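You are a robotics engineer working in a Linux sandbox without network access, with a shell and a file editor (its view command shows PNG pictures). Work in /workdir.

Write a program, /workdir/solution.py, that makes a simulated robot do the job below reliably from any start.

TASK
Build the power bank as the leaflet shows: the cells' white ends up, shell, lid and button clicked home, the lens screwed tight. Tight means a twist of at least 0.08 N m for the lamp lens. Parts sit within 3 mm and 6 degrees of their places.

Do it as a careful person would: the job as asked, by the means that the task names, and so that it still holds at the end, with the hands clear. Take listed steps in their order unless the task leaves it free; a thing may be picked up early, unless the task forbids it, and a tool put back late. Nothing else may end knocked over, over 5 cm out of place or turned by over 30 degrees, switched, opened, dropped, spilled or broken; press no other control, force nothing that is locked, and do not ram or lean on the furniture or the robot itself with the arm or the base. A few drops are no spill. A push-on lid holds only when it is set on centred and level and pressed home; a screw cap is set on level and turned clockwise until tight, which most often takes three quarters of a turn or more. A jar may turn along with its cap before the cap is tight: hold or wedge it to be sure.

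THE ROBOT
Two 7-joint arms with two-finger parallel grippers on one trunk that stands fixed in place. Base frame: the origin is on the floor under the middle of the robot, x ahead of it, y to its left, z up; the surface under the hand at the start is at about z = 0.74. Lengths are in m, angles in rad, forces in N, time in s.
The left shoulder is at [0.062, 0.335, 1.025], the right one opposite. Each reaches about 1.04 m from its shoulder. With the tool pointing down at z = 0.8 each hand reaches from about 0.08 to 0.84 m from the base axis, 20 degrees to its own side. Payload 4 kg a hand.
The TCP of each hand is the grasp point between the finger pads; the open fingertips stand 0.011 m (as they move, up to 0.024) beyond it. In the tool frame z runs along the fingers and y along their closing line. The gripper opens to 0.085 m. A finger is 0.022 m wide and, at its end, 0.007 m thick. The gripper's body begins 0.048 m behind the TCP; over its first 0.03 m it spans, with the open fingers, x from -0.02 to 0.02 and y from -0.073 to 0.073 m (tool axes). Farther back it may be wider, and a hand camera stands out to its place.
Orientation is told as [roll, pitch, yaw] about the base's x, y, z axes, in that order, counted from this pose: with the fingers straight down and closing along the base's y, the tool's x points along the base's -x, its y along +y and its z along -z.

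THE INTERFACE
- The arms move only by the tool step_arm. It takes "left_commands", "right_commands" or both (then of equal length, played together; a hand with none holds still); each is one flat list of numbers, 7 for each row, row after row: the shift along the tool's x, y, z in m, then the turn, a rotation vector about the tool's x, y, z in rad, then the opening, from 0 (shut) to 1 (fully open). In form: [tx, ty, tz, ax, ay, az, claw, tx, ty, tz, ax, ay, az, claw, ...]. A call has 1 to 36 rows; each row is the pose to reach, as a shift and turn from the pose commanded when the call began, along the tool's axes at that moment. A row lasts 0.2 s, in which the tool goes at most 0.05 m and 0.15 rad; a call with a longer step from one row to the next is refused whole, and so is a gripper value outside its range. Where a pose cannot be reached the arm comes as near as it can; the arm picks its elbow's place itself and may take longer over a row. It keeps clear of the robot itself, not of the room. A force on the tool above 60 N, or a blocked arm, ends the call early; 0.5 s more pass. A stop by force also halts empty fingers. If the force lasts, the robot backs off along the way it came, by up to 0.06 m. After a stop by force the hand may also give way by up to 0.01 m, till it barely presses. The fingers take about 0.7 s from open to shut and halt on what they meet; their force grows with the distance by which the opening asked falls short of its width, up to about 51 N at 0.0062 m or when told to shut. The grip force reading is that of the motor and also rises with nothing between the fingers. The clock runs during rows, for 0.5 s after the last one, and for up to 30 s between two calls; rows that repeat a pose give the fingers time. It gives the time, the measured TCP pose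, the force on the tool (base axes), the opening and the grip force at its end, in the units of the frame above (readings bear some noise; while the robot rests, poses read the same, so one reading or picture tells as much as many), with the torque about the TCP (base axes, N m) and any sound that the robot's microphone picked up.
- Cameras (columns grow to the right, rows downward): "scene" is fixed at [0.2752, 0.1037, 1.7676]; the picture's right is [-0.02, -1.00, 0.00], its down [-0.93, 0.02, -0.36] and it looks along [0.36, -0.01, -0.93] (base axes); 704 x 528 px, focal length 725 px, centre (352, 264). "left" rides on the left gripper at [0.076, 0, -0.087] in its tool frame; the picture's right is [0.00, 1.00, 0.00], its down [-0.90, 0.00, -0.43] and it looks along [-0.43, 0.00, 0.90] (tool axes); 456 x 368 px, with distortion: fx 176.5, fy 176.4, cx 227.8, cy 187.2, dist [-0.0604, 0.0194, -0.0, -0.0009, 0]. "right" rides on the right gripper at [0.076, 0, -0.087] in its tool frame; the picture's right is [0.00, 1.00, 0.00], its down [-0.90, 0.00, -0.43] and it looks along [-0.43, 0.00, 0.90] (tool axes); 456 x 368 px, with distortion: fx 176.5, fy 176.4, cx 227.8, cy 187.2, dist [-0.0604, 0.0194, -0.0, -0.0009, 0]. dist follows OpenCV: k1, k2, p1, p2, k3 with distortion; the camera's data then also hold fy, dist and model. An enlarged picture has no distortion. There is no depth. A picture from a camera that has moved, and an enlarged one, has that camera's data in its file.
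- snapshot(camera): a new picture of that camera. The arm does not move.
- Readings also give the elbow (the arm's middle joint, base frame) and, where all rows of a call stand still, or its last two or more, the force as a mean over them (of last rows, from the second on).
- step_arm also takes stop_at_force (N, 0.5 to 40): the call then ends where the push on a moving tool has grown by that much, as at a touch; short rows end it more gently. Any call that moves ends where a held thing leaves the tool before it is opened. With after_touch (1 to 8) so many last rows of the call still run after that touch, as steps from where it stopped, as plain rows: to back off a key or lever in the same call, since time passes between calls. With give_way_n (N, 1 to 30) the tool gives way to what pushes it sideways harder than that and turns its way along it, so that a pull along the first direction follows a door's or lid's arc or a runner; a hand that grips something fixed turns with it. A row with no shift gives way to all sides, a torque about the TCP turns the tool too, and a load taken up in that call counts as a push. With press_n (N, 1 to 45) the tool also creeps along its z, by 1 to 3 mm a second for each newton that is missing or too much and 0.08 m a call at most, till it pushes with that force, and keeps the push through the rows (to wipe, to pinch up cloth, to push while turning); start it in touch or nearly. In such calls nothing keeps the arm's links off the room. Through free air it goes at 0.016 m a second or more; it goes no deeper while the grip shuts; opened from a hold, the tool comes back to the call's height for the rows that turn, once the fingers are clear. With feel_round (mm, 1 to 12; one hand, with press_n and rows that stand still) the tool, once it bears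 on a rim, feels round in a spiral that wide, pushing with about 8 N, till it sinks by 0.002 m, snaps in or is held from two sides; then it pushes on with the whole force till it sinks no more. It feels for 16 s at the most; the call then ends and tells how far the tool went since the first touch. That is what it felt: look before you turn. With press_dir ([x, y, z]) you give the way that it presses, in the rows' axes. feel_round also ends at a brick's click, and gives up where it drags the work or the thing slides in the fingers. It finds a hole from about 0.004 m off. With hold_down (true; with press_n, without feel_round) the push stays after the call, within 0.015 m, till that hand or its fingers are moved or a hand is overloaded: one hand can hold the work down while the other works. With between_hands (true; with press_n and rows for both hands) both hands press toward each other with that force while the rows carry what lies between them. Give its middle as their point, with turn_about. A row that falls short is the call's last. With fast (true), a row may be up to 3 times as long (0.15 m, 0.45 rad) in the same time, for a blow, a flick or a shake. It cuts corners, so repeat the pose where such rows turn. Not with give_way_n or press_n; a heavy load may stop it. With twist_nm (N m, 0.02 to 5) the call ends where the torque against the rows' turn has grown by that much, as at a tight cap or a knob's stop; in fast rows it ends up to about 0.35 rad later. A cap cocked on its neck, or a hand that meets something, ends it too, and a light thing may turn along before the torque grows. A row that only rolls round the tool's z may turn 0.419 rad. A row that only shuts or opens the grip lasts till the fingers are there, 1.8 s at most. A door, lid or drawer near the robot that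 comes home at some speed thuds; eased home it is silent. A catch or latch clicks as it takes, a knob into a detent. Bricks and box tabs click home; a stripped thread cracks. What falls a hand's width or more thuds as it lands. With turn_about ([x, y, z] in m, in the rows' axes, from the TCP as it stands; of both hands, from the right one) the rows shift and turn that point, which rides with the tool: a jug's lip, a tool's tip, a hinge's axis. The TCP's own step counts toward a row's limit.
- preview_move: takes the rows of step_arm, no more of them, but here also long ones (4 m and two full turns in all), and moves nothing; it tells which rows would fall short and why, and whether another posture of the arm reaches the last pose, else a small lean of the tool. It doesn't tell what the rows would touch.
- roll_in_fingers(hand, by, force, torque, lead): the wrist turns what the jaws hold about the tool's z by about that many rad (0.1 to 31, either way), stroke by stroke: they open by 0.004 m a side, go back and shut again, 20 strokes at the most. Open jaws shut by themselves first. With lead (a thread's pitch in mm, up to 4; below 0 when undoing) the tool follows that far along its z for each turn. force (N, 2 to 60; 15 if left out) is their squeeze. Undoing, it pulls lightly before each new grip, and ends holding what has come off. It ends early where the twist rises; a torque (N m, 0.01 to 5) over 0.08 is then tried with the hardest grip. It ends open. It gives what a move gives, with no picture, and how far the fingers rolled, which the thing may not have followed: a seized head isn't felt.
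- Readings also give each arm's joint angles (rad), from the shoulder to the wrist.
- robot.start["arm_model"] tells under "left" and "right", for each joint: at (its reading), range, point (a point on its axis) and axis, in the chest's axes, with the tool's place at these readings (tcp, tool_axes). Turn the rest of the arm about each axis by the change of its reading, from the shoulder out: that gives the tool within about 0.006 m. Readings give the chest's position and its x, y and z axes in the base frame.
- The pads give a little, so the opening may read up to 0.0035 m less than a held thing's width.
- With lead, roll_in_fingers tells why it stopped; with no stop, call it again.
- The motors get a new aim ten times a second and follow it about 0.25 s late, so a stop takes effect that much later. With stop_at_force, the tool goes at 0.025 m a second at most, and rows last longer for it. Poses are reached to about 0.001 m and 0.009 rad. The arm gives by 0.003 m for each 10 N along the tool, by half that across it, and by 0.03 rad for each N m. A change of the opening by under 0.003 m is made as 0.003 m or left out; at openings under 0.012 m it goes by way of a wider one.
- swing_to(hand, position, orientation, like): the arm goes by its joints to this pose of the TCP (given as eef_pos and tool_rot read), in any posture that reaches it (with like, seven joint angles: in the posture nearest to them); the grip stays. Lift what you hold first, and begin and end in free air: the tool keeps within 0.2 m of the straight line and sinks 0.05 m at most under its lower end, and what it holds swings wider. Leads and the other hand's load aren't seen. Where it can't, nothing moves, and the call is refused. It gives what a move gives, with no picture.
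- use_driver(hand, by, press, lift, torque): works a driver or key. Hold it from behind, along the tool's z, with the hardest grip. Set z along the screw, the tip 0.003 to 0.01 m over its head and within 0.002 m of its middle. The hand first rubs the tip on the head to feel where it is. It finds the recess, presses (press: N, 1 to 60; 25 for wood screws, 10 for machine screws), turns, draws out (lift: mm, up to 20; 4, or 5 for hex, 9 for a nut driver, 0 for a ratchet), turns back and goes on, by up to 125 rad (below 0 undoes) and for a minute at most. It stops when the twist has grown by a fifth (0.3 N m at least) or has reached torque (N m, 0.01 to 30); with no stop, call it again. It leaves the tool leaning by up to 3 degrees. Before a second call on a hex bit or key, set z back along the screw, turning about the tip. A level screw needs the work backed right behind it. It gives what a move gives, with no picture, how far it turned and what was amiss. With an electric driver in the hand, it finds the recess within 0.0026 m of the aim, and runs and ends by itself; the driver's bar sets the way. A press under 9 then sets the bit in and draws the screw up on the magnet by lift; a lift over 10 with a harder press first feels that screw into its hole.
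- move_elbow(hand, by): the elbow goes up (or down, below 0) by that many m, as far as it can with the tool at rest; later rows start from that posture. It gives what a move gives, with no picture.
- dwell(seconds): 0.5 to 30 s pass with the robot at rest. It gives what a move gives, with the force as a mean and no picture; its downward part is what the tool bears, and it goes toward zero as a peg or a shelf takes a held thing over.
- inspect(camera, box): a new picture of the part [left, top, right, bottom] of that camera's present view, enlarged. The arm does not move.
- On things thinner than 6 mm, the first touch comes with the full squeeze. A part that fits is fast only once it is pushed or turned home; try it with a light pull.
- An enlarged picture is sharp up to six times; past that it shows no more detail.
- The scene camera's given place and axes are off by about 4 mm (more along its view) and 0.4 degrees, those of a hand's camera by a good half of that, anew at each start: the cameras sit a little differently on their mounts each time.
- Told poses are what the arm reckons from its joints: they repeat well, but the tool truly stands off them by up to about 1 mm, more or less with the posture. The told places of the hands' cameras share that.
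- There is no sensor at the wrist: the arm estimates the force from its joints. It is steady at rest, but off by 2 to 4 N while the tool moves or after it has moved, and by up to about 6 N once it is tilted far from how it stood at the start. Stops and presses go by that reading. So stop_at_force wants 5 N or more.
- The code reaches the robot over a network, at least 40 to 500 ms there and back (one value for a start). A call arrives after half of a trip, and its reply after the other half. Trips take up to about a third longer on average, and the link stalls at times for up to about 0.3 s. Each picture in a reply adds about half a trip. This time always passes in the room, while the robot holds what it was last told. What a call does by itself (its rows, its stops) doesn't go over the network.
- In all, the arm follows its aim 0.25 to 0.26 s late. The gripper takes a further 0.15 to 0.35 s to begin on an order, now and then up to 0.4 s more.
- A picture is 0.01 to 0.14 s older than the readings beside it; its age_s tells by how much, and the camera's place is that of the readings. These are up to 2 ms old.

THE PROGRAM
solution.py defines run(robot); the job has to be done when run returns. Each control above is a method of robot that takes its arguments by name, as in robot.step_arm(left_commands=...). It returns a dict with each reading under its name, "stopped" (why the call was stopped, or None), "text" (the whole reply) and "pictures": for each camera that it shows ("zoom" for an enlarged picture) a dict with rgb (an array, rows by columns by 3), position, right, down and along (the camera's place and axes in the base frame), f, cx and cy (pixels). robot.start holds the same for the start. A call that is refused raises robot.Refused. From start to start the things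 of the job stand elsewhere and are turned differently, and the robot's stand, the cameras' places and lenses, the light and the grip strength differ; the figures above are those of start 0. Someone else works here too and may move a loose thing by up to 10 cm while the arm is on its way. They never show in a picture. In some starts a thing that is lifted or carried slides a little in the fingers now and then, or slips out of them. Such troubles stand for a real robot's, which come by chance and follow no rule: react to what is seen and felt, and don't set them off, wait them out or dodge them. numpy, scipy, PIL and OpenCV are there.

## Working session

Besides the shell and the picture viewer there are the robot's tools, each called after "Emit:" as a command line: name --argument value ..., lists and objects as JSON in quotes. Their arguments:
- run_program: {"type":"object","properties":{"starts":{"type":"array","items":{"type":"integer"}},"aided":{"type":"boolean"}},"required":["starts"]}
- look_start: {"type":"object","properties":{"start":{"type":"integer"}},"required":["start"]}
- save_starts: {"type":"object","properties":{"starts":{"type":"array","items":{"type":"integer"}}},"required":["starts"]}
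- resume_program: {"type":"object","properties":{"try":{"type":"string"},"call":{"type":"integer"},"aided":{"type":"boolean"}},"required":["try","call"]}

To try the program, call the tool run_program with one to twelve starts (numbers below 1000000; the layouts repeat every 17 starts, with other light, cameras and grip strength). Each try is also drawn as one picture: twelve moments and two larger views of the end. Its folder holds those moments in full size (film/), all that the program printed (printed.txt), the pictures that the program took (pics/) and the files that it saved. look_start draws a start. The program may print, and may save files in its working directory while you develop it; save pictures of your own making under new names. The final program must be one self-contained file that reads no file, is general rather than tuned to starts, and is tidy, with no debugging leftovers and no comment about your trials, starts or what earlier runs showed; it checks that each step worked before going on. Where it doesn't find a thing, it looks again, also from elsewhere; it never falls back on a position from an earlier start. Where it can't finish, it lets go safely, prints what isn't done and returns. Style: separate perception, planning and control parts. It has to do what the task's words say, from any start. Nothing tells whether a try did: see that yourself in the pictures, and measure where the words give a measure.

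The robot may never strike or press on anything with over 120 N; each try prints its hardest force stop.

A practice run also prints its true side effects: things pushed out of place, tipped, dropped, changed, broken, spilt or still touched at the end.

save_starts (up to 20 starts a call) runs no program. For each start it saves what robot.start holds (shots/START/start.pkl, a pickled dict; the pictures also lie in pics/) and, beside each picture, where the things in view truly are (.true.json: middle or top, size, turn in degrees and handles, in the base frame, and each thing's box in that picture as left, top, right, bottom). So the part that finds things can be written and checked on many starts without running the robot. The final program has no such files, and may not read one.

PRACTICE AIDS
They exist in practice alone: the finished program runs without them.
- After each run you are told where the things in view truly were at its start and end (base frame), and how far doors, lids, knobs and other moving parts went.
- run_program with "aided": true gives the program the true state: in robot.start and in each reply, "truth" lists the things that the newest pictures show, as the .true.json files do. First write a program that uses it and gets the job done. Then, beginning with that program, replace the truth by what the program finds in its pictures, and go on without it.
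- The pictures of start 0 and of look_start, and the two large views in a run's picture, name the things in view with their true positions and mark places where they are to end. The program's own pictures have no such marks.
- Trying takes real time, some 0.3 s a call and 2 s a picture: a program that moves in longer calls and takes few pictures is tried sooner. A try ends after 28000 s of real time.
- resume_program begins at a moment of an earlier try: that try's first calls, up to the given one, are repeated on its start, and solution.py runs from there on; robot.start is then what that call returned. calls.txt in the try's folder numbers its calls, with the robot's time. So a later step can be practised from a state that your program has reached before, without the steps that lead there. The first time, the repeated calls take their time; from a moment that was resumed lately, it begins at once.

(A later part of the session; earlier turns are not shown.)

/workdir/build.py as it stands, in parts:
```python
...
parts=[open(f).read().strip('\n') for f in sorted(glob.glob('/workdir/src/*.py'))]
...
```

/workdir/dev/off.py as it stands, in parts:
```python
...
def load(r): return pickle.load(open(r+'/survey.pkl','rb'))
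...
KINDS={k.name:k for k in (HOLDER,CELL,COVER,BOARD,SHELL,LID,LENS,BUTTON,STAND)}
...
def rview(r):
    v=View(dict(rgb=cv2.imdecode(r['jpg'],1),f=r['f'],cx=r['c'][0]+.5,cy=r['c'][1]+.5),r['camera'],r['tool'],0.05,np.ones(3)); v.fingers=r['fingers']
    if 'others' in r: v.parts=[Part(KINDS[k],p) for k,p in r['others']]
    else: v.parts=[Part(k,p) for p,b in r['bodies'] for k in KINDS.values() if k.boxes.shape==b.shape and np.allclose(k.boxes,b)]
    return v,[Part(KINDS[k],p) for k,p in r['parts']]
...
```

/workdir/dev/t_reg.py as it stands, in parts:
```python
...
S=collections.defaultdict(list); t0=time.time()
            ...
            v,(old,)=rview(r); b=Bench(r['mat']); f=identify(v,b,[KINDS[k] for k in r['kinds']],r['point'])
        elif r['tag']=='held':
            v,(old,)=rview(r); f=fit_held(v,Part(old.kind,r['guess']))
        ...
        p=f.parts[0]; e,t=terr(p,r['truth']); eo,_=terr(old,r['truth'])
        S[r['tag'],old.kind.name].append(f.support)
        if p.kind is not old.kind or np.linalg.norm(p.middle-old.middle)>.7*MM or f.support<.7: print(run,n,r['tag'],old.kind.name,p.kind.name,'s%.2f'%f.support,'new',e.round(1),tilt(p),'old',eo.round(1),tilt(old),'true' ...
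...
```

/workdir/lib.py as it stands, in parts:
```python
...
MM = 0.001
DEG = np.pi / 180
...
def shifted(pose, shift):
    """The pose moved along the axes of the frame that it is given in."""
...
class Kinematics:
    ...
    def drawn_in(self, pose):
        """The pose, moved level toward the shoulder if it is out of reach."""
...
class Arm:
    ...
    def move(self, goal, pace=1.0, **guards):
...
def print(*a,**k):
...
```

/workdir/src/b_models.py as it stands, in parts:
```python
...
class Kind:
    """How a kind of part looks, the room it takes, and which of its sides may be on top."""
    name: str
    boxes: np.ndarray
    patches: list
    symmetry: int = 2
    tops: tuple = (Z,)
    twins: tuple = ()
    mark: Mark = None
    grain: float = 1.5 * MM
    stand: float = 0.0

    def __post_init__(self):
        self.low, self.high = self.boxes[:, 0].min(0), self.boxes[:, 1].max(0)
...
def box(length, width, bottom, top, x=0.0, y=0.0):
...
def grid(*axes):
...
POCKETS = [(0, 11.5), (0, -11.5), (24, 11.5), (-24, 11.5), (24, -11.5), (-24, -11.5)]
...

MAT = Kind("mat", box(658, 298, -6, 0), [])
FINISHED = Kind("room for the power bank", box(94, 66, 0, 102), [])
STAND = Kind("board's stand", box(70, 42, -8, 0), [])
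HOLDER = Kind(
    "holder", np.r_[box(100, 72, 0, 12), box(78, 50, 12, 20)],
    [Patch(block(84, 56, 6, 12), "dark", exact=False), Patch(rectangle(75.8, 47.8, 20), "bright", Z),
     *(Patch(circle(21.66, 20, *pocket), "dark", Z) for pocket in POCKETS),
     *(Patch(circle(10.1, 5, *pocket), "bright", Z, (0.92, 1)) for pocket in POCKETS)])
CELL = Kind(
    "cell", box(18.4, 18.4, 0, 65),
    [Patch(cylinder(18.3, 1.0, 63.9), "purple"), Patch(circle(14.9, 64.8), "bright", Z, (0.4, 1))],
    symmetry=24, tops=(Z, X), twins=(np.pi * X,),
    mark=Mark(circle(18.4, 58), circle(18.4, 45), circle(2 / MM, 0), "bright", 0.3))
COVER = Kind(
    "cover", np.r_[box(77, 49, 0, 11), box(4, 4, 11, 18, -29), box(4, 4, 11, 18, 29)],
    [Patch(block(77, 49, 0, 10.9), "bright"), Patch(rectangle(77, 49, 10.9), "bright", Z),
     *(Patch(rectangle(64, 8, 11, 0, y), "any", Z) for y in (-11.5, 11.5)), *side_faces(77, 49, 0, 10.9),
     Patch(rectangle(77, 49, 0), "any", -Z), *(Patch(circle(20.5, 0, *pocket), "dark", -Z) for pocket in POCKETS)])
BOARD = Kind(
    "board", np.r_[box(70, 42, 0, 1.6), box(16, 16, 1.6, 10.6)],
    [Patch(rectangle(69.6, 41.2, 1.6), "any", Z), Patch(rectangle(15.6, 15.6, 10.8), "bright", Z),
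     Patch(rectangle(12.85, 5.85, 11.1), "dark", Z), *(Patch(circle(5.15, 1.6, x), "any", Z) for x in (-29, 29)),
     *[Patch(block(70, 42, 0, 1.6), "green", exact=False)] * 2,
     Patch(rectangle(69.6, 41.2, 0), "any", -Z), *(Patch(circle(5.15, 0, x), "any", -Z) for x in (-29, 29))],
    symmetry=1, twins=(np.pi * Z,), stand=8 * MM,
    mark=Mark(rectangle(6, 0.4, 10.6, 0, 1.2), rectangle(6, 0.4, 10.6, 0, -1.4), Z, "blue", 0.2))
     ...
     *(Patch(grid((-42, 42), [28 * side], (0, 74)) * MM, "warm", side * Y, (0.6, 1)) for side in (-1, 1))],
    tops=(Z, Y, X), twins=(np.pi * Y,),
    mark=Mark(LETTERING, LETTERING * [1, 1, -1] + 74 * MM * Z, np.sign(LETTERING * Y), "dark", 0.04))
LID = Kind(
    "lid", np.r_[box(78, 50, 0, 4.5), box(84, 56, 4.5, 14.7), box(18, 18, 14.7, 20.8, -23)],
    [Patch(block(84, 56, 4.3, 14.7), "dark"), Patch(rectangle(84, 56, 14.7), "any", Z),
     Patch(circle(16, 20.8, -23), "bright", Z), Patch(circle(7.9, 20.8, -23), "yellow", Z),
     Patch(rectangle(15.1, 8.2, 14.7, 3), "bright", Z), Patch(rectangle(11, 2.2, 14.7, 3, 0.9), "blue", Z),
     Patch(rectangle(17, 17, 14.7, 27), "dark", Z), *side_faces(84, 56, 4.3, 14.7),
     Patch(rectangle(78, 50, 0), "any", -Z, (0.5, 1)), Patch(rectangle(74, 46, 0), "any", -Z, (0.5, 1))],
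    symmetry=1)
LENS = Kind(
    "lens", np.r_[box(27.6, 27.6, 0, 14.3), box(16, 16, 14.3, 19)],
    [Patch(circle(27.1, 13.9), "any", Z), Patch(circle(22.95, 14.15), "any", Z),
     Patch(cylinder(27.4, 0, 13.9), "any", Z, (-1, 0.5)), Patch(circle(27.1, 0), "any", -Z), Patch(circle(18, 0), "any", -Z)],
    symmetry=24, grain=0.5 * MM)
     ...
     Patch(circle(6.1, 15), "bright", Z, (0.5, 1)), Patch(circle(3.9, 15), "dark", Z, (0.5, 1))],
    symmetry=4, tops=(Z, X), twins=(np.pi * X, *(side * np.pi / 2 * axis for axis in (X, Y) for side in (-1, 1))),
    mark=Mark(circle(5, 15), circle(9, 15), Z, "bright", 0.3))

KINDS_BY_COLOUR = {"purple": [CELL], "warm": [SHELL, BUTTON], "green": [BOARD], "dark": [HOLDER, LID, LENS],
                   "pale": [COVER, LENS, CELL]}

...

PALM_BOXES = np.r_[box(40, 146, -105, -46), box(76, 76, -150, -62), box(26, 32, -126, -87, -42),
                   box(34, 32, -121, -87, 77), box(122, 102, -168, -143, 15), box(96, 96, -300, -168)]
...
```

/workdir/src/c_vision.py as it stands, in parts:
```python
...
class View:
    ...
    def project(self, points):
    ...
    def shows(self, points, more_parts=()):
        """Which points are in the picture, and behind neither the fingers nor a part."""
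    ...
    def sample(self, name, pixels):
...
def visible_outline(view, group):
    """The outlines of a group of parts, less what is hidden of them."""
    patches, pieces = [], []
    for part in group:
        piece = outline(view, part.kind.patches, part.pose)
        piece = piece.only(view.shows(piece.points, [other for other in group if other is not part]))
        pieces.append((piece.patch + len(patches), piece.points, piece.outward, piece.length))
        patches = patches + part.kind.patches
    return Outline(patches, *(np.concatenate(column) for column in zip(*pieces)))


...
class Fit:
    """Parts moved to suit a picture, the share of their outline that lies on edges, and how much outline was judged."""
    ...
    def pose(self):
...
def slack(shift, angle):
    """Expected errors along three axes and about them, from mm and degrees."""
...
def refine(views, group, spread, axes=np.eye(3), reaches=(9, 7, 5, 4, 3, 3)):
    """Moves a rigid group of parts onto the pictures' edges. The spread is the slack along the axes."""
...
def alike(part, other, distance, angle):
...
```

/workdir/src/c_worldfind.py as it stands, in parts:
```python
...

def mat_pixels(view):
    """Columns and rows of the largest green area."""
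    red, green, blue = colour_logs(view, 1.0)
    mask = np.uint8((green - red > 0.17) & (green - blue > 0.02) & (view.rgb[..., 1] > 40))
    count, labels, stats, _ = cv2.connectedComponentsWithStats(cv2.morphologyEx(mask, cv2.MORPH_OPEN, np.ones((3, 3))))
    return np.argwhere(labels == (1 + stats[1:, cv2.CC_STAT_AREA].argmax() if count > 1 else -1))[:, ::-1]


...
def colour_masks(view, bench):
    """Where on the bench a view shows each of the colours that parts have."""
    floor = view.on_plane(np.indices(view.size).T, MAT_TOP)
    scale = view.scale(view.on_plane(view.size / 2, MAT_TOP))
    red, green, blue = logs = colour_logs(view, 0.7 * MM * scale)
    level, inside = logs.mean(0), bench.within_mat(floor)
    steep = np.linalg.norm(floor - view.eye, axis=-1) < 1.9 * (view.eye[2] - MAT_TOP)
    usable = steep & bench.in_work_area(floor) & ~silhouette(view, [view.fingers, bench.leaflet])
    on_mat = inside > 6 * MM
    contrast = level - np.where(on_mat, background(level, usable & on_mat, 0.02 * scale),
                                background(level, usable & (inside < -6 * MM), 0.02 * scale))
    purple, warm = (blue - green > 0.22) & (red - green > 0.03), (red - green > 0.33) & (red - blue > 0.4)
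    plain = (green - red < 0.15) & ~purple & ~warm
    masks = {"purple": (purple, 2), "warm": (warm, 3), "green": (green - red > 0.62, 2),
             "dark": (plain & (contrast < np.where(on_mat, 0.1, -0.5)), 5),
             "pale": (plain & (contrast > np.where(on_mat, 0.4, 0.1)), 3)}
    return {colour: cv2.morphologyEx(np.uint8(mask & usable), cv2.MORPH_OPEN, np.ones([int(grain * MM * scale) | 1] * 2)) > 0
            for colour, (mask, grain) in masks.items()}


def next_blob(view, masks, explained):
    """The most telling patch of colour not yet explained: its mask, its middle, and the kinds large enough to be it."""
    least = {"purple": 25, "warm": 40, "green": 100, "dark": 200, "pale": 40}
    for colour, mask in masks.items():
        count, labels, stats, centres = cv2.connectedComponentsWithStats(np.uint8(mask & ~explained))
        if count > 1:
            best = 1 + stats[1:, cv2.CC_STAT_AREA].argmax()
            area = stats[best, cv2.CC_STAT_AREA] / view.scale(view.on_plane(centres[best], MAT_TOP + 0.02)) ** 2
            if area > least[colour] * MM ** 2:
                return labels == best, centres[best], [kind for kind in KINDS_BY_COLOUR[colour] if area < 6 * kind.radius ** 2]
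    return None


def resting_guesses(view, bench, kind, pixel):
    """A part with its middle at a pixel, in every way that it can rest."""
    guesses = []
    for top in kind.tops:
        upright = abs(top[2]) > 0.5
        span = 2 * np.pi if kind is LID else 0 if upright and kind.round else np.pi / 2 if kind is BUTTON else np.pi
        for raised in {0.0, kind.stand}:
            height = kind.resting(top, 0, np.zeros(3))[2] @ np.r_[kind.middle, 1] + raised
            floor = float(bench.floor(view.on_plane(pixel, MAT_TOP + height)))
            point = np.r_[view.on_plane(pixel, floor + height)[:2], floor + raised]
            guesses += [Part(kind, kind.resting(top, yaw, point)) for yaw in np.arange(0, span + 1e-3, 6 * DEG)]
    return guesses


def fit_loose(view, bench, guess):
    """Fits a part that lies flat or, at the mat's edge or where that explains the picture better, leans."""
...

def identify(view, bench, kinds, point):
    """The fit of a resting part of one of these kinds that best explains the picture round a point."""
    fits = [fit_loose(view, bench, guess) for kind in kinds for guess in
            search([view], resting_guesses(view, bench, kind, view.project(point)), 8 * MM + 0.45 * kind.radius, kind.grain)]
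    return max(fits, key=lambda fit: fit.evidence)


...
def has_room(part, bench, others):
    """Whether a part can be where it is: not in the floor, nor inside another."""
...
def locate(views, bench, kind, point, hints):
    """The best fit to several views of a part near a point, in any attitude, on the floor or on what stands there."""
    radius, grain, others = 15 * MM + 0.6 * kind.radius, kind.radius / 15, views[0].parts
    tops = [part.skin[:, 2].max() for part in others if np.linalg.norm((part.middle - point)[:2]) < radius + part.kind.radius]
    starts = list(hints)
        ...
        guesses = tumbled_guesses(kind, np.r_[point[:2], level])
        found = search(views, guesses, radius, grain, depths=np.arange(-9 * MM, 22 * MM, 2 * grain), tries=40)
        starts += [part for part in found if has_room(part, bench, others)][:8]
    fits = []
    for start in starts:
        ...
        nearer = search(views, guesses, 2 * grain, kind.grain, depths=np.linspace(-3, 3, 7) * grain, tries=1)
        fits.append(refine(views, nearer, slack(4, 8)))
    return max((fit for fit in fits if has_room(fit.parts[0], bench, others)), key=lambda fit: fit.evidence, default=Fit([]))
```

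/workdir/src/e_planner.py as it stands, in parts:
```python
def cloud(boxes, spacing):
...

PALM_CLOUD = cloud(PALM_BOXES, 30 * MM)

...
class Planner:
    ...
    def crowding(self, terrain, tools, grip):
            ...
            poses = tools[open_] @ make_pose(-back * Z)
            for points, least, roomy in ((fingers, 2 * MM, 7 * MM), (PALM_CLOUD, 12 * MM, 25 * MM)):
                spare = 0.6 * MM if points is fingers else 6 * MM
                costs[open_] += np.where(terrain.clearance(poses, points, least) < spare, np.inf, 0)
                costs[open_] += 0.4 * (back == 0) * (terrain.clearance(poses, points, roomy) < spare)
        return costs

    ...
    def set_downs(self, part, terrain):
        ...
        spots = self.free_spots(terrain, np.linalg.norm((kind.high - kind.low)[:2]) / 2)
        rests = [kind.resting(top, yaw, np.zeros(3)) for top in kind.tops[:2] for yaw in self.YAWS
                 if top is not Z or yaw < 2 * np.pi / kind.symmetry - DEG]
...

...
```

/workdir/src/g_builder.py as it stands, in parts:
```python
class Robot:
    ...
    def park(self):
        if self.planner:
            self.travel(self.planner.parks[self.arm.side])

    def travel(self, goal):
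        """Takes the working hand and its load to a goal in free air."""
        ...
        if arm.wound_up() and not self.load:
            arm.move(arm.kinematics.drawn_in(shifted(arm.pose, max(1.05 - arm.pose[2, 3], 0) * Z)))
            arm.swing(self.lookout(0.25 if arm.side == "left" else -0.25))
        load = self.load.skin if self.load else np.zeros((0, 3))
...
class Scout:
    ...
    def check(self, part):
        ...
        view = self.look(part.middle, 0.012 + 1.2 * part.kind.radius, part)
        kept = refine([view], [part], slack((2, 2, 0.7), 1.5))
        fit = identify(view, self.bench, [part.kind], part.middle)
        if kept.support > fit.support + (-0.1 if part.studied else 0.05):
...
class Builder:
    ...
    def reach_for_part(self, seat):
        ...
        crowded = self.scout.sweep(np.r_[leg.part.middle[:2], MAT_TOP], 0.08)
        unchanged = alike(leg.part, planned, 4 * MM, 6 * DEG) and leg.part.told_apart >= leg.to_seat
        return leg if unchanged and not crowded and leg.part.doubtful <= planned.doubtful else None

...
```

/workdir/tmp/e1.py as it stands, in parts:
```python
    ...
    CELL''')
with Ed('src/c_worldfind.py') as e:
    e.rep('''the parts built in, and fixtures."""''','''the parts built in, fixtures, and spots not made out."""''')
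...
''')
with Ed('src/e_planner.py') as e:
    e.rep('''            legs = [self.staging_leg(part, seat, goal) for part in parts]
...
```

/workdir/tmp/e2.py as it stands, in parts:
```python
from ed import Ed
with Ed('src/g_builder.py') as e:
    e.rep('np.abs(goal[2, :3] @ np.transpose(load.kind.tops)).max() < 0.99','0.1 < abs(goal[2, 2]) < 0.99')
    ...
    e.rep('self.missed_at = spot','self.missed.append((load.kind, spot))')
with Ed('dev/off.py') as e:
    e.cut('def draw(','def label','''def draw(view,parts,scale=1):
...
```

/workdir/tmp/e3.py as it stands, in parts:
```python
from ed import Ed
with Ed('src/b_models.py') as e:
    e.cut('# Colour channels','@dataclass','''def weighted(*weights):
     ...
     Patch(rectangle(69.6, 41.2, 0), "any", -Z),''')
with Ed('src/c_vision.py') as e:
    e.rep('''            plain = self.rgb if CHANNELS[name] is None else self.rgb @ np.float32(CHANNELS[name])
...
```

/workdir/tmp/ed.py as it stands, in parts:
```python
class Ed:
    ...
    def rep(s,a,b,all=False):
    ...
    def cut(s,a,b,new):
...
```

View /workdir/tmp/a.png

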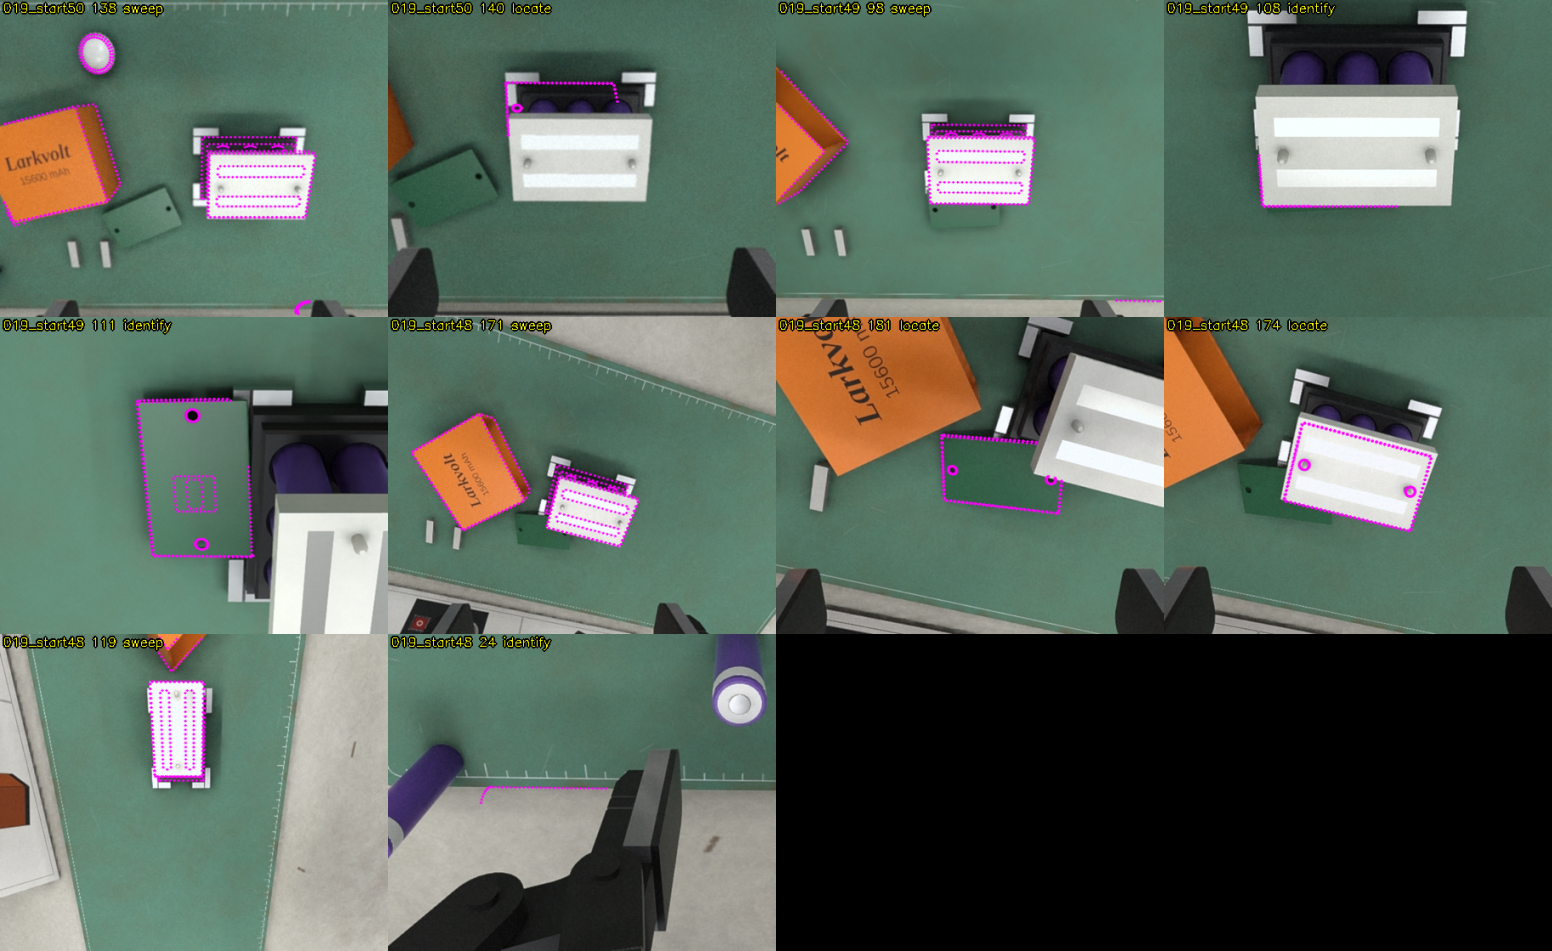

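```bash
cd /workdir && cat > tmp/elb.py <<'E'
import pickle,glob,numpy as np,re
np.set_printoptions(suppress=True,precision=2,linewidth=170)
for run in sorted(glob.glob('runs/01[689]_*')):
    A=pickle.load(open(run+'/rec.pkl','rb')); R=[r for r in A if 'call' in r and 'right_elbow' in r]; mat=[r['mat'] for r in A if 'mat' in r][0]; wall=mat[1,3]-.61
    for a,b in zip(R,R[1:]):
        qa,qb=np.array(a['right_joint angles']),np.array(b['right_joint angles'])
        if abs(qb[2]-qa[2])>.55 and b['right_elbow'][1]<-.38 or (b['right_elbow'][1]-wall<.18 and abs(b['right_elbow'][1]-a['right_elbow'][1])>.02):
            print(run[5:],b['call'],np.array(a['right_eef_pos']),'>',np.array(b['right_eef_pos']),'q3 %.1f>%.1f q7 %.1f>%.1f q2 %.1f el %.2f wall %.2f'%(qa[2],qb[2],qa[6],qb[6],qb[1],b['right_elbow'][1],b['right_elbow'][1]-wall))
E
python3 tmp/elb.py
```

```text
016_start0 9 [ 0.5  -0.25  1.05] > [ 0.33 -0.28  1.08] q3 -0.0>-0.0 q7 1.4>1.4 q2 -0.1 el -0.34 wall 0.14
016_start0 34 [ 0.63 -0.19  1.05] > [ 0.33 -0.28  1.08] q3 -0.0>-0.0 q7 1.3>1.4 q2 -0.1 el -0.34 wall 0.14
016_start0 223 [ 0.74 -0.21  0.82] > [ 0.33 -0.28  1.08] q3 0.2>-0.1 q7 -0.2>1.4 q2 -0.1 el -0.34 wall 0.14
016_start0 233 [ 0.33 -0.28  1.08] > [ 0.71 -0.25  0.82] q3 -0.1>-0.1 q7 1.4>1.9 q2 1.0 el -0.31 wall 0.17
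016_start0 248 [ 0.61 -0.08  0.83] > [ 0.33 -0.28  1.08] q3 0.3>0.1 q7 0.1>1.4 q2 -0.1 el -0.35 wall 0.13
016_start0 288 [ 0.56 -0.08  0.83] > [ 0.33 -0.28  1.08] q3 0.4>0.3 q7 0.3>1.3 q2 -0.1 el -0.36 wall 0.12
016_start11 48 [ 0.52 -0.04  0.81] > [ 0.33 -0.33  1.08] q3 0.2>0.4 q7 0.9>1.5 q2 -0.1 el -0.36 wall 0.17
016_start11 260 [0.55 0.22 0.83] > [ 0.33 -0.33  1.08] q3 0.5>0.7 q7 0.2>1.4 q2 -0.2 el -0.38 wall 0.15
016_start11 298 [ 0.39 -0.29  1.04] > [ 0.33 -0.33  1.08] q3 0.9>0.8 q7 0.9>1.4 q2 -0.2 el -0.39 wall 0.14
016_start11 354 [ 0.62 -0.08  0.82] > [ 0.33 -0.33  1.08] q3 0.4>0.7 q7 2.3>1.4 q2 -0.2 el -0.38 wall 0.15
016_start11 394 [ 0.6  -0.09  0.83] > [ 0.33 -0.33  1.08] q3 0.5>0.7 q7 1.4>1.4 q2 -0.1 el -0.37 wall 0.16
016_start11 457 [ 0.54 -0.08  0.81] > [ 0.35 -0.32  1.06] q3 1.4>1.1 q7 -1.5>1.0 q2 -0.2 el -0.43 wall 0.11
016_start11 458 [ 0.35 -0.32  1.06] > [ 0.33 -0.33  1.08] q3 1.1>1.1 q7 1.0>1.1 q2 -0.4 el -0.47 wall 0.06
016_start5 9 [ 0.5  -0.25  1.05] > [ 0.33 -0.28  1.08] q3 -0.0>-0.0 q7 1.4>1.4 q2 -0.1 el -0.34 wall 0.14
016_start5 37 [ 0.58 -0.19  1.05] > [ 0.33 -0.28  1.08] q3 -0.0>-0.0 q7 1.3>1.4 q2 -0.1 el -0.34 wall 0.14
016_start5 147 [0.49 0.14 0.87] > [ 0.33 -0.28  1.08] q3 0.1>0.0 q7 -0.0>1.4 q2 -0.1 el -0.34 wall 0.14
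016_start5 244 [0.5  0.26 0.83] > [ 0.33 -0.28  1.08] q3 -0.1>-0.0 q7 0.3>1.4 q2 -0.1 el -0.34 wall 0.14
016_start5 275 [ 0.58 -0.19  1.05] > [ 0.46 -0.28  0.96] q3 -0.1>-0.1 q7 1.3>1.4 q2 0.3 el -0.33 wall 0.15
016_start5 281 [0.41 0.09 0.96] > [ 0.33 -0.28  1.08] q3 -0.2>0.0 q7 0.6>1.4 q2 -0.1 el -0.34 wall 0.14
016_start5 299 [ 0.67 -0.1   0.96] > [ 0.67 -0.28  0.96] q3 0.0>0.0 q7 1.2>1.5 q2 0.8 el -0.31 wall 0.17
016_start5 303 [ 0.67 -0.28  1.02] > [ 0.33 -0.28  1.08] q3 0.0>-0.0 q7 1.5>1.4 q2 -0.1 el -0.34 wall 0.14
016_start5 317 [ 0.58 -0.19  1.05] > [ 0.46 -0.29  0.96] q3 -0.0>-0.0 q7 1.3>1.4 q2 0.3 el -0.32 wall 0.16
016_start5 323 [0.41 0.09 0.96] > [ 0.33 -0.28  1.08] q3 -0.1>0.0 q7 0.6>1.4 q2 -0.1 el -0.34 wall 0.14
016_start5 340 [ 0.67 -0.1   0.96] > [ 0.67 -0.28  0.96] q3 0.0>0.1 q7 1.2>1.5 q2 0.8 el -0.31 wall 0.17
016_start5 344 [ 0.67 -0.28  1.01] > [ 0.33 -0.28  1.08] q3 0.1>-0.0 q7 1.5>1.4 q2 -0.1 el -0.34 wall 0.14
016_start5 358 [ 0.58 -0.19  1.05] > [ 0.46 -0.29  0.96] q3 -0.0>-0.0 q7 1.3>1.5 q2 0.3 el -0.32 wall 0.16
016_start5 364 [0.41 0.09 0.96] > [ 0.33 -0.28  1.08] q3 -0.1>0.1 q7 0.6>1.4 q2 -0.1 el -0.34 wall 0.14
016_start5 382 [ 0.67 -0.1   0.96] > [ 0.67 -0.28  0.96] q3 0.1>0.1 q7 1.2>1.5 q2 0.8 el -0.30 wall 0.18
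016_start5 386 [ 0.67 -0.28  1.02] > [ 0.33 -0.28  1.08] q3 0.1>-0.0 q7 1.5>1.4 q2 -0.1 el -0.34 wall 0.14
016_start5 400 [ 0.58 -0.19  1.05] > [ 0.46 -0.29  0.96] q3 0.0>0.0 q7 1.3>1.5 q2 0.3 el -0.32 wall 0.16
016_start5 406 [0.41 0.09 0.96] > [ 0.33 -0.28  1.08] q3 -0.1>0.1 q7 0.7>1.4 q2 -0.1 el -0.35 wall 0.13
016_start5 424 [ 0.67 -0.1   0.96] > [ 0.67 -0.28  0.96] q3 0.1>0.1 q7 1.2>1.5 q2 0.8 el -0.30 wall 0.18
016_start5 428 [ 0.67 -0.28  1.02] > [ 0.33 -0.28  1.08] q3 0.1>0.0 q7 1.5>1.4 q2 -0.1 el -0.34 wall 0.14
016_start8 476 [ 0.61 -0.07  0.83] > [ 0.33 -0.33  1.08] q3 0.5>0.4 q7 0.2>1.5 q2 -0.1 el -0.36 wall 0.17
016_start8 516 [ 0.6  -0.09  0.83] > [ 0.33 -0.33  1.08] q3 0.2>0.4 q7 1.2>1.5 q2 -0.1 el -0.35 wall 0.18
018_start35 404 [ 0.56 -0.13  0.83] > [ 0.46 -0.33  1.03] q3 0.0>-0.3 q7 0.0>1.5 q2 0.3 el -0.36 wall 0.17
018_start37 38 [ 0.58 -0.19  1.05] > [ 0.46 -0.28  1.03] q3 -0.0>-0.0 q7 1.3>1.4 q2 0.2 el -0.32 wall 0.16
018_start37 257 [ 0.58 -0.02  0.87] > [ 0.47 -0.26  1.02] q3 0.7>0.0 q7 -1.9>1.2 q2 0.3 el -0.31 wall 0.17
018_start37 299 [ 0.57 -0.09  0.83] > [ 0.46 -0.28  1.03] q3 -0.4>-0.2 q7 1.9>1.4 q2 0.3 el -0.34 wall 0.14
018_start37 350 [ 0.56 -0.07  0.83] > [ 0.46 -0.28  1.03] q3 0.1>-0.1 q7 0.0>1.4 q2 0.3 el -0.33 wall 0.15
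018_start37 389 [ 0.56 -0.08  0.84] > [ 0.46 -0.28  1.03] q3 -0.0>-0.2 q7 0.3>1.4 q2 0.3 el -0.34 wall 0.14
019_start48 41 [ 0.63 -0.19  1.05] > [ 0.46 -0.28  1.03] q3 -0.0>-0.0 q7 1.3>1.4 q2 0.2 el -0.33 wall 0.15
019_start48 412 [ 0.63 -0.19  1.05] > [ 0.51 -0.28  0.96] q3 -0.1>-0.1 q7 1.3>1.4 q2 0.4 el -0.33 wall 0.15
019_start48 421 [0.46 0.09 0.96] > [ 0.46 -0.28  1.03] q3 -0.1>-0.1 q7 0.7>1.4 q2 0.2 el -0.33 wall 0.15
019_start48 464 [ 0.63 -0.19  1.05] > [ 0.51 -0.28  0.96] q3 -0.0>-0.0 q7 1.3>1.5 q2 0.4 el -0.33 wall 0.16
019_start48 473 [0.46 0.1  0.96] > [ 0.46 -0.28  1.03] q3 -0.1>-0.0 q7 0.7>1.5 q2 0.2 el -0.33 wall 0.15
019_start48 516 [ 0.63 -0.19  1.05] > [ 0.51 -0.28  0.96] q3 -0.0>-0.0 q7 1.3>1.5 q2 0.4 el -0.32 wall 0.16
019_start48 525 [0.46 0.1  0.96] > [ 0.46 -0.28  1.03] q3 -0.1>-0.0 q7 0.7>1.4 q2 0.2 el -0.33 wall 0.15
019_start49 239 [0.46 0.21 0.85] > [ 0.46 -0.38  1.03] q3 0.3>-1.4 q7 -1.9>1.1 q2 0.6 el -0.53 wall 0.05
```

```bash
cd /workdir && cat > tmp/e4.py <<'E'
from ed import Ed
with Ed('src/b_models.py') as e:
    e.rep('''    patches: list
    symmetry: int = 2''','''    patches: list = ()
    hue: str = "plain"
    symmetry: int = 2''')
    e.rep('box(658, 298, -6, 0), [])','box(658, 298, -6, 0))').rep('box(94, 66, 0, 102), [])','box(94, 66, 0, 102))').rep('box(70, 42, -8, 0), [])','box(70, 42, -8, 0))')
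    e.rep('''np.r_[box(100, 72, 0, 12), box(78, 50, 12, 20)],''','''np.concatenate([box(84, 56, 0, 12), box(78, 50, 12, 20),
                              *(box(24, 24, 0, 12, *bracket) for bracket in grid((-38, 38), (-24, 24)))]),''')
    e.rep('''    symmetry=24, tops=(Z, X), twins''','''    hue="purple", symmetry=24, tops=(Z, X), twins''')
    e.rep('''for pocket in POCKETS)])
BOARD''','''for pocket in POCKETS)],
    tops=(Z, -Z))
BOARD''')
    e.rep('''    symmetry=1, twins=(np.pi * Z,)''','''    hue="green", symmetry=1, tops=(Z, -Z), twins=(np.pi * Z,)''')
    e.rep('''    tops=(Z, Y, X), twins''','''    hue="warm", tops=(Z, Y, X), twins''')
    e.rep('''    symmetry=1)
LENS''','''    symmetry=1, tops=(Z, -Z))
LENS''')
    e.rep('''    symmetry=4, tops''','''    hue="warm", symmetry=4, tops''')
    e.rep('''"dark": [HOLDER, LID, LENS],
                   "pale": [COVER, LENS, CELL]}''','''"dark": [HOLDER, LID, LENS],
                   "pale": [COVER, LENS, BOARD, CELL], "black": [BOARD]}''')
    e.rep('box(76, 76, -150, -62)','box(76, 76, -150, -76)')
with Ed('src/c_vision.py') as e:
    e.rep('''        patches = patches + part.kind.patches''','''        patches += part.kind.patches''')
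with Ed('src/c_worldfind.py') as e:
    e.rep('''def mat_pixels(view):''','''def hues(red, green, blue):
    """Which of the logarithms of colours are of which hue."""
    purple, warm = (blue - green > 0.22) & (red - green > 0.03), (red - green > 0.33) & (red - blue > 0.4)
    return {"purple": purple, "warm": warm, "green": green - red > 0.15, "plain": (green - red < 0.15) & ~purple & ~warm}


def mat_pixels(view):''')
    e.cut('    purple, warm = (blue - green > 0.22) & (red - green > 0.03), (red - green > 0.33) & (red - blue > 0.4)\n    plain','    return {colour: cv2','''    hue = hues(red, green, blue)
    masks = {"purple": (hue["purple"], 2), "warm": (hue["warm"], 3),
             "green": (green - red > np.where(inside > -12 * MM, 0.55, 0.25), 2),
             "dark": (hue["plain"] & (contrast < np.where(on_mat, 0.1, -0.5)), 5),
             "pale": (hue["plain"] & (contrast > np.where(on_mat, 0.4, 0.1)), 3),
             "black": (on_mat & (level < cv2.GaussianBlur(level, (0, 0), 4 * MM * scale) - 0.45), 2)}
''')
    e.rep('"pale": 40}','"pale": 40, "black": 7}')
    e.rep('''        span = 2 * np.pi if kind is LID else''','''        span = 2 * np.pi if kind is LID and top is Z else''')
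    e.rep('for raised in {0.0, kind.stand}:','for raised in {0.0, kind.stand * (top is Z)}:')
    e.rep('''def identify(view''','''def vetted(views, fit):
    """A fit whose support is cut where little of the part is in sight, or where what is there is not of its hue."""
    part, in_sight, of_hue = fit.parts[0], [], []
    points = part.middle + 0.85 * (part.skin - part.middle)
    for view in views:
        shown = view.shows(points)
        in_sight.append(shown.mean())
        of_hue.append(hues(*np.log(view.sample("any", view.project(points[::3])).T + 4))[part.kind.hue][shown[::3]])
    of_hue = np.concatenate(of_hue)
    return replace(fit, support=fit.support * min(max(in_sight) / 0.5, 1) * min(of_hue.sum() / (0.35 * len(of_hue) + 1), 1))


def identify(view''')
    e.rep('''fits = [fit_loose(view, bench, guess) for kind in kinds for guess in''','''fits = [vetted([view], fit_loose(view, bench, guess)) for kind in kinds for guess in''')
    e.rep('''        starts += [part for part in found if has_room(part, bench, others)][:8]''','''        starts += [part for part in found if has_room(part, bench, others) and vetted(views, Fit([part], 1)).support > 0.7][:8]''')
    e.rep('fits.append(refine(views, nearer, slack(4, 8)))','fits.append(vetted(views, refine(views, nearer, slack(4, 8))))')
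with Ed('src/e_planner.py') as e:
    e.rep('''((fingers, 2 * MM, 7 * MM), (PALM_CLOUD, 12 * MM, 25 * MM))''','''((fingers, 2 * MM, 7 * MM), (PALM_CLOUD, 7 * MM, 20 * MM))''')
    e.rep('else 6 * MM\n','else 4 * MM\n')
    e.rep('''PALM_CLOUD = cloud(PALM_BOXES, 30 * MM)''','''PALM_CLOUD = np.r_[cloud(PALM_BOXES[:4], 20 * MM), cloud(PALM_BOXES[4:], 30 * MM)]''')
    e.rep('''for top in kind.tops[:2] for yaw''','''for top in kind.tops[:2] if top[2] >= 0 for yaw''')
with Ed('src/g_builder.py') as e:
    e.rep('''            self.travel(self.planner.parks[self.arm.side])
''','''            self.swing(self.planner.parks[self.arm.side])

    def swing(self, goal):
        """Raises the empty hand and swings it to a high goal, which also undoes any drift of the elbow."""
        arm = self.arm
        arm.move(arm.kinematics.drawn_in(shifted(arm.pose, max(1.02 - arm.pose[2, 3], 0) * Z)))
        arm.swing(goal)
''')
    e.rep('''            arm.move(arm.kinematics.drawn_in(shifted(arm.pose, max(1.05 - arm.pose[2, 3], 0) * Z)))
            arm.swing(self.lookout''','''            self.swing(self.lookout''')
    e.rep('''        kept = refine([view], [part], slack((2, 2, 0.7), 1.5))
''','''        if view.shows(part.skin).mean() < 0.35:
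            part.doubtful = not part.studied
            return view
        kept = vetted([view], refine([view], [part], slack((2, 2, 0.7), 1.5)))
''')
    e.rep('''        unchanged = alike(leg.part, planned, 4 * MM, 6 * DEG) and leg.part.told_apart >= leg.to_seat
        return leg if unchanged and not crowded and leg.part.doubtful <= planned.doubtful else None''',
'''        news = leg.part.told_apart != planned.told_apart or leg.part.doubtful > planned.doubtful
        return leg if alike(leg.part, planned, 4 * MM, 6 * DEG) and not crowded and not news else None''')
with Ed('dev/off.py') as e:
    e.rep("for k in KINDS.values() if k.boxes.shape==b.shape and np.allclose(k.boxes,b)]","for k in KINDS.values() if (k.boxes.shape==b.shape and np.allclose(k.boxes,b)) or (k is HOLDER and abs(b[0,1,0]-.05)<1e-6)]")
with Ed('dev/t_reg.py') as e:
    e.rep("        S[r['tag']","        if r['tag']=='identify' and not np.linalg.norm(eo)<20 and f.support<.48: continue\n        if r['tag']=='identify': S['seen',old.kind.name].append(v.shows(old.skin).mean())\n        S[r['tag']")
    e.rep("elif r['tag']=='held':","elif r['tag']=='held' and os.environ.get('HELD'):")
E
cd tmp && python3 e4.py && cd .. && python3 build.py && (python3 dev/t_reg.py '018_start3[57]' '019_start4[89]' > tmp/o1.txt 2>&1 &  python3 dev/t_reg.py '018_start4*' > tmp/o2.txt 2>&1; wait; cat tmp/o1.txt tmp/o2.txt | grep -v "start48.* board board" | cut -c1-120)
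```

```text
1891 lines
018_start35 3 identify cell cell s0.98 new [-0.2  0.5 -0. ] 0 old [0.4 3.6 1.2] 6 true 0
018_start35 5 identify cell cell s0.48 new [-0.3  0.5  0.8] 0 old [-0.3  0.5  0.8] 0 true 0
018_start35 36 identify cell cell s0.52 new [0.2 0.  0.4] 0 old [0.2 0.  0.4] 0 true 0
018_start35 46 identify cell cell s0.58 new [0.1 0.2 0.5] 0 old [0.1 0.2 0.5] 0 true 0
018_start35 55 identify cell cell s0.61 new [-0.4  0.5  0.4] 0 old [-0.4  0.5  0.4] 0 true 0
018_start35 83 identify board board s0.76 new [ 2.  -1.6  5.4] 0 old [ 0.8 -0.9  2. ] 0 true 0
018_start37 5 identify cell cell s0.54 new [-0.2  0.8  0.4] 0 old [-0.2  0.8  0.3] 0 true 0
018_start37 10 identify cell cell s0.59 new [0.  0.9 0.5] 0 old [0.  0.9 0.5] 0 true 0
018_start37 14 identify button button s0.93 new [-0.8  0.1 -1. ] 93 old [-2.7  1.4 -1.1] 3 true 22
018_start37 65 identify board board s0.87 new [0.  0.7 0.6] 0 old [ 0.8 -0.3  2.7] 1 true 0
018_start37 91 identify lens lens s0.56 new [-0.3  1.6  0.7] 2 old [-0.4  1.6  0.7] 1 true 15
018_start37 93 identify lens lens s0.57 new [-0.2  1.2  0. ] 8 old [-0.2  1.3  0.3] 3 true 15
019_start48 5 identify cell cell s0.49 new [-0.   0.3  0.6] 0 old [-0.   0.3  0.6] 0 true 0
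019_start48 9 identify shell shell s0.57 new [-1.5 10.2 14.1] 90 old [-1.5 10.2 14.1] 90 true 90
019_start48 11 identify cell cell s0.49 new [0.1 0.3 0.7] 0 old [0.1 0.2 0.7] 0 true 0
019_start48 14 identify shell shell s0.44 new [ 6.4 -2.9 14. ] 90 old [ 0.7 -0.3  0.6] 90 true 90
019_start48 16 identify lid lid s0.59 new [ 1.3 -0.4 -0.2] 7 old [ 1.3 -0.3 -0.1] 7 true 11
019_start48 19 identify lens lens s0.49 new [-41.7 117.8   0.5] 0 old [-41.6 117.8   0.5] 0 true 0
019_start48 66 identify cell cell s0.61 new [ 0.3 -0.2  0.6] 0 old [ 0.3 -0.2  0.6] 0 true 0
019_start49 5 identify cell cell s0.52 new [0.9 0.9 0.6] 0 old [0.9 0.9 0.6] 0 true 0
019_start49 9 identify cell cell s0.66 new [1.1 0.5 0.5] 0 old [1.2 0.5 0.5] 0 true 0
019_start49 11 identify cell cell s0.34 new [1.  0.6 0.6] 0 old [0.9 0.6 0.6] 0 true 0
019_start49 16 identify lens lens s0.50 new [ 99.6 132.4   0.5] 0 old [ 99.6 132.4   0.5] 0 true 0
019_start49 108 identify board board s0.00 new [-1.2 -1.4  6.7] 0 old [-1.2 -1.4  6.7] 0 true 174
019_start49 109 identify board board s0.99 new [1.  0.8 0.7] 174 old [1.5 0.1 7.6] 0 true 174
019_start49 110 identify board board s0.84 new [ 1.1 -0.4 -0.8] 180 old [ 1.9 -2.6  3.6] 6 true 174
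019_start49 111 identify board board s0.76 new [ 0.6 -0.5 -0.6] 180 old [1.2 0.4 6.5] 6 true 174
019_start49 112 identify board board s0.95 new [0.7 0.3 0.5] 173 old [1.8 0.3 9.4] 7 true 174
019_start49 130 identify board board s0.05 new [ 0.6 -0.8  7.3] 0 old [-1.2 -1.5  6.7] 0 true 174
019_start49 131 identify board board s0.62 new [1.9 0.6 9.5] 6 old [ 1.5 -0.1  7.6] 0 true 174
019_start49 132 identify board board s0.84 new [ 1.1 -0.3 -0.7] 180 old [ 1.9 -2.6  3.5] 6 true 174
019_start49 133 identify board board s0.82 new [ 0.8 -2.9  3.6] 174 old [1.4 0.5 6.5] 6 true 174
019_start49 134 identify board board s0.92 new [1.1 0.3 0.4] 173 old [2.2 0.3 9.3] 7 true 174
019_start49 140 identify board board s0.00 new [-13.5  19.8  -0.7] 180 old [-1.  -1.4  6.7] 0 true 174
019_start49 141 identify board board s0.71 new [ 1.5  0.2 -0.4] 180 old [ 0.5 -1.8  3.7] 6 true 174
019_start49 142 identify board board s0.84 new [ 1.1 -0.3 -0.6] 180 old [ 1.9 -2.7  3.4] 6 true 174
019_start49 143 identify board board s0.75 new [ 0.8 -0.4 -0.8] 180 old [1.4 0.3 6.9] 6 true 174
019_start49 144 identify board board s0.94 new [0.9 0.4 0.4] 173 old [2.  0.4 9.3] 7 true 174
019_start49 150 identify board board s0.14 new [ 7.2 -2.  -0.7] 0 old [ 7.2 -2.  -0.7] 0 true 174
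019_start49 151 identify board board s0.98 new [0.8 0.9 0.8] 174 old [1.7 0.8 9.6] 6 true 174
019_start49 152 identify board board s0.84 new [ 0.9 -0.3 -0.7] 180 old [ 1.7 -2.7  3.3] 6 true 174
019_start49 153 identify board board s0.60 new [1.2 0.  7.5] 6 old [1.2 0.1 7.4] 6 true 174
019_start49 154 identify board board s0.95 new [0.8 0.1 0.4] 173 old [2.  0.2 9.3] 7 true 174
019_start49 160 identify board board s0.00 new [-13.1  18.9  -0.7] 180 old [-0.6 -1.4  6.7] 0 true 174
019_start49 161 identify board board s0.71 new [ 1.4  0.2 -0.4] 180 old [ 0.4 -1.8  3.6] 6 true 174
019_start49 162 identify board board s0.83 new [ 1.2 -0.4 -0.7] 180 old [ 2.  -2.8  3.3] 6 true 174
019_start49 163 identify board board s0.60 new [ 1.2 -0.   7.4] 6 old [1.2 0.  7.3] 6 true 174
019_start49 164 identify board board s0.94 new [0.9 0.3 0.3] 173 old [2.  0.3 9.3] 7 true 174
019_start49 170 identify board board s0.00 new [-21.7  25.   -0.7] 180 old [ 5.9 -1.7 -0.7] 0 true 174
019_start49 171 identify board board s0.99 new [1.  0.8 1. ] 174 old [1.9 0.7 9.7] 6 true 174
019_start49 172 identify board board s0.81 new [ 0.9 -0.4 -0.8] 180 old [ 1.8 -2.6  3.5] 7 true 174
019_start49 173 identify board board s0.75 new [ 0.4 -0.6 -0.7] 180 old [ 0.3 -0.1  7.3] 0 true 174
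019_start49 183 identify board board s0.00 new [ 4.9 -2.5 -1.2] 0 old [ 4.9 -2.5 -1.2] 0 true 174
019_start49 184 identify board board s0.61 new [1.9 0.5 9.6] 6 old [ 1.5 -0.2  7.6] 0 true 174
019_start49 189 identify board board s0.00 new [-11.2   4.4  -0.7] 180 old [ 0.4 -1.6  6.7] 0 true 174
019_start49 190 identify board board s0.62 new [1.6 0.5 9.5] 6 old [ 1.3 -0.2  7.9] 0 true 174
019_start49 191 identify board board s0.83 new [ 1.  -0.4 -0.8] 180 old [ 1.8 -2.8  3.3] 6 true 174
019_start49 192 identify board board s0.75 new [ 0.5 -0.8 -0.5] 180 old [ 0.5 -0.3  7.4] 0 true 174
('identify', 'board') 83 [0.   0.45 0.76]
('identify', 'button') 9 [0.93 0.94 0.98]
('identify', 'cell') 77 [0.34 0.58 0.97]
('identify', 'cover') 14 [0.84 0.9  0.98]
('identify', 'holder') 4 [1. 1. 1.]
('identify', 'lens') 16 [0.49 0.53 0.88]
('identify', 'lid') 8 [0.59 0.77 0.9 ]
('identify', 'shell') 13 [0.44 0.65 0.99]
('seen', 'board') 83 [0.08 0.37 0.9 ]
('seen', 'button') 9 [1. 1. 1.]
('seen', 'cell') 77 [0.75 1.   1.  ]
('seen', 'cover') 14 [0.98 1.   1.  ]
('seen', 'holder') 4 [1. 1. 1.]
('seen', 'lens') 16 [1. 1. 1.]
('seen', 'lid') 8 [0.91 0.97 1.  ]
('seen', 'shell') 13 [0.34 0.44 1.  ]
116.87495994567871
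018_start41 3 identify cell cell s0.65 new [ 0.2 -0.7  0.7] 0 old [ 0.2 -0.7  0.7] 0 true 0
018_start41 4 identify cell cell s0.70 new [ 0.3 -1.   0.6] 0 old [ 0.3 -1.   0.6] 0 true 0
018_start41 6 identify cell cell s0.38 new [ 0.  -0.7  0.6] 0 old [ 0.  -0.7  0.6] 0 true 0
018_start41 12 identify cell cell s0.38 new [ 0.2 -0.8  0.7] 0 old [ 0.2 -0.8  0.7] 0 true 0
018_start41 13 identify cell cell s0.54 new [ 0.2 -1.2  0.7] 0 old [ 0.1 -1.2  0.7] 0 true 0
018_start41 15 identify shell shell s0.37 new [ 1.4 -5.9 14. ] 90 old [0.  0.  0.8] 90 true 90
018_start41 49 identify cell cell s0.59 new [-0.2 -0.3  0.2] 0 old [-0.2 -0.3  0.2] 0 true 0
018_start43 5 identify cell cell s0.68 new [-0.1  2.1  0.4] 0 old [-0.1  2.1  0.4] 0 true 0
018_start43 6 identify cell cell s0.61 new [-0.   1.7  0.4] 0 old [-0.   1.7  0.3] 0 true 0
018_start44 2 identify cell cell s0.82 new [ 0.3 -0.  -0.1] 90 old [ 0.3  0.2 -0.8] 90 true 90
018_start44 4 identify cover cover s0.99 new [0.4 0.6 0.5] 0 old [0.2 3.7 0.5] 0 true 0
018_start44 8 identify cell cell s0.67 new [0.5 0.6 0.5] 0 old [0.5 0.6 0.5] 0 true 0
018_start44 10 identify cell cell s0.60 new [0.5 0.3 0.6] 0 old [0.5 0.3 0.6] 0 true 0
018_start46 4 identify cover cover s0.55 new [-0.  -0.3  0.7] 0 old [-0.  -0.3  0.7] 0 true 0
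018_start46 17 identify lens lens s0.63 new [-1.   0.3 -1. ] 8 old [-1.   0.3 -1. ] 8 true 14
018_start46 35 identify cell cell s0.52 new [ 0.2 -0.6  0.4] 0 old [ 0.2 -0.6  0.4] 0 true 0
018_start46 97 identify lens lens s0.54 new [-0.  -0.9 -1.1] 3 old [ 0.4 -0.6 -0.2] 6 true 14
018_start47 4 identify cover cover s0.54 new [0.2 0.2 1.7] 0 old [0.2 0.2 1.7] 0 true 0
018_start47 5 identify cell lens s0.34 new [ 73.4 604.5   0.4] 0 old [ 0.4 -0.1  0.6] 0 true 0
('identify', 'board') 14 [0.87 0.89 0.97]
('identify', 'button') 13 [0.82 0.95 1.  ]
('identify', 'cell') 87 [0.34 0.67 0.97]
('identify', 'cover') 14 [0.54 0.66 0.96]
('identify', 'holder') 5 [1. 1. 1.]
('identify', 'lens') 14 [0.54 0.69 0.88]
('identify', 'lid') 14 [0.77 0.86 0.93]
('identify', 'shell') 22 [0.37 0.92 0.99]
('seen', 'board') 14 [0.95 0.96 0.99]
('seen', 'button') 13 [1. 1. 1.]
('seen', 'cell') 87 [0.67 1.   1.  ]
('seen', 'cover') 14 [0.66 1.   1.  ]
('seen', 'holder') 5 [1. 1. 1.]
('seen', 'lens') 14 [0.93 1.   1.  ]
('seen', 'lid') 14 [0.78 0.98 1.  ]
('seen', 'shell') 22 [0.41 0.75 1.  ]
79.62603282928467
```

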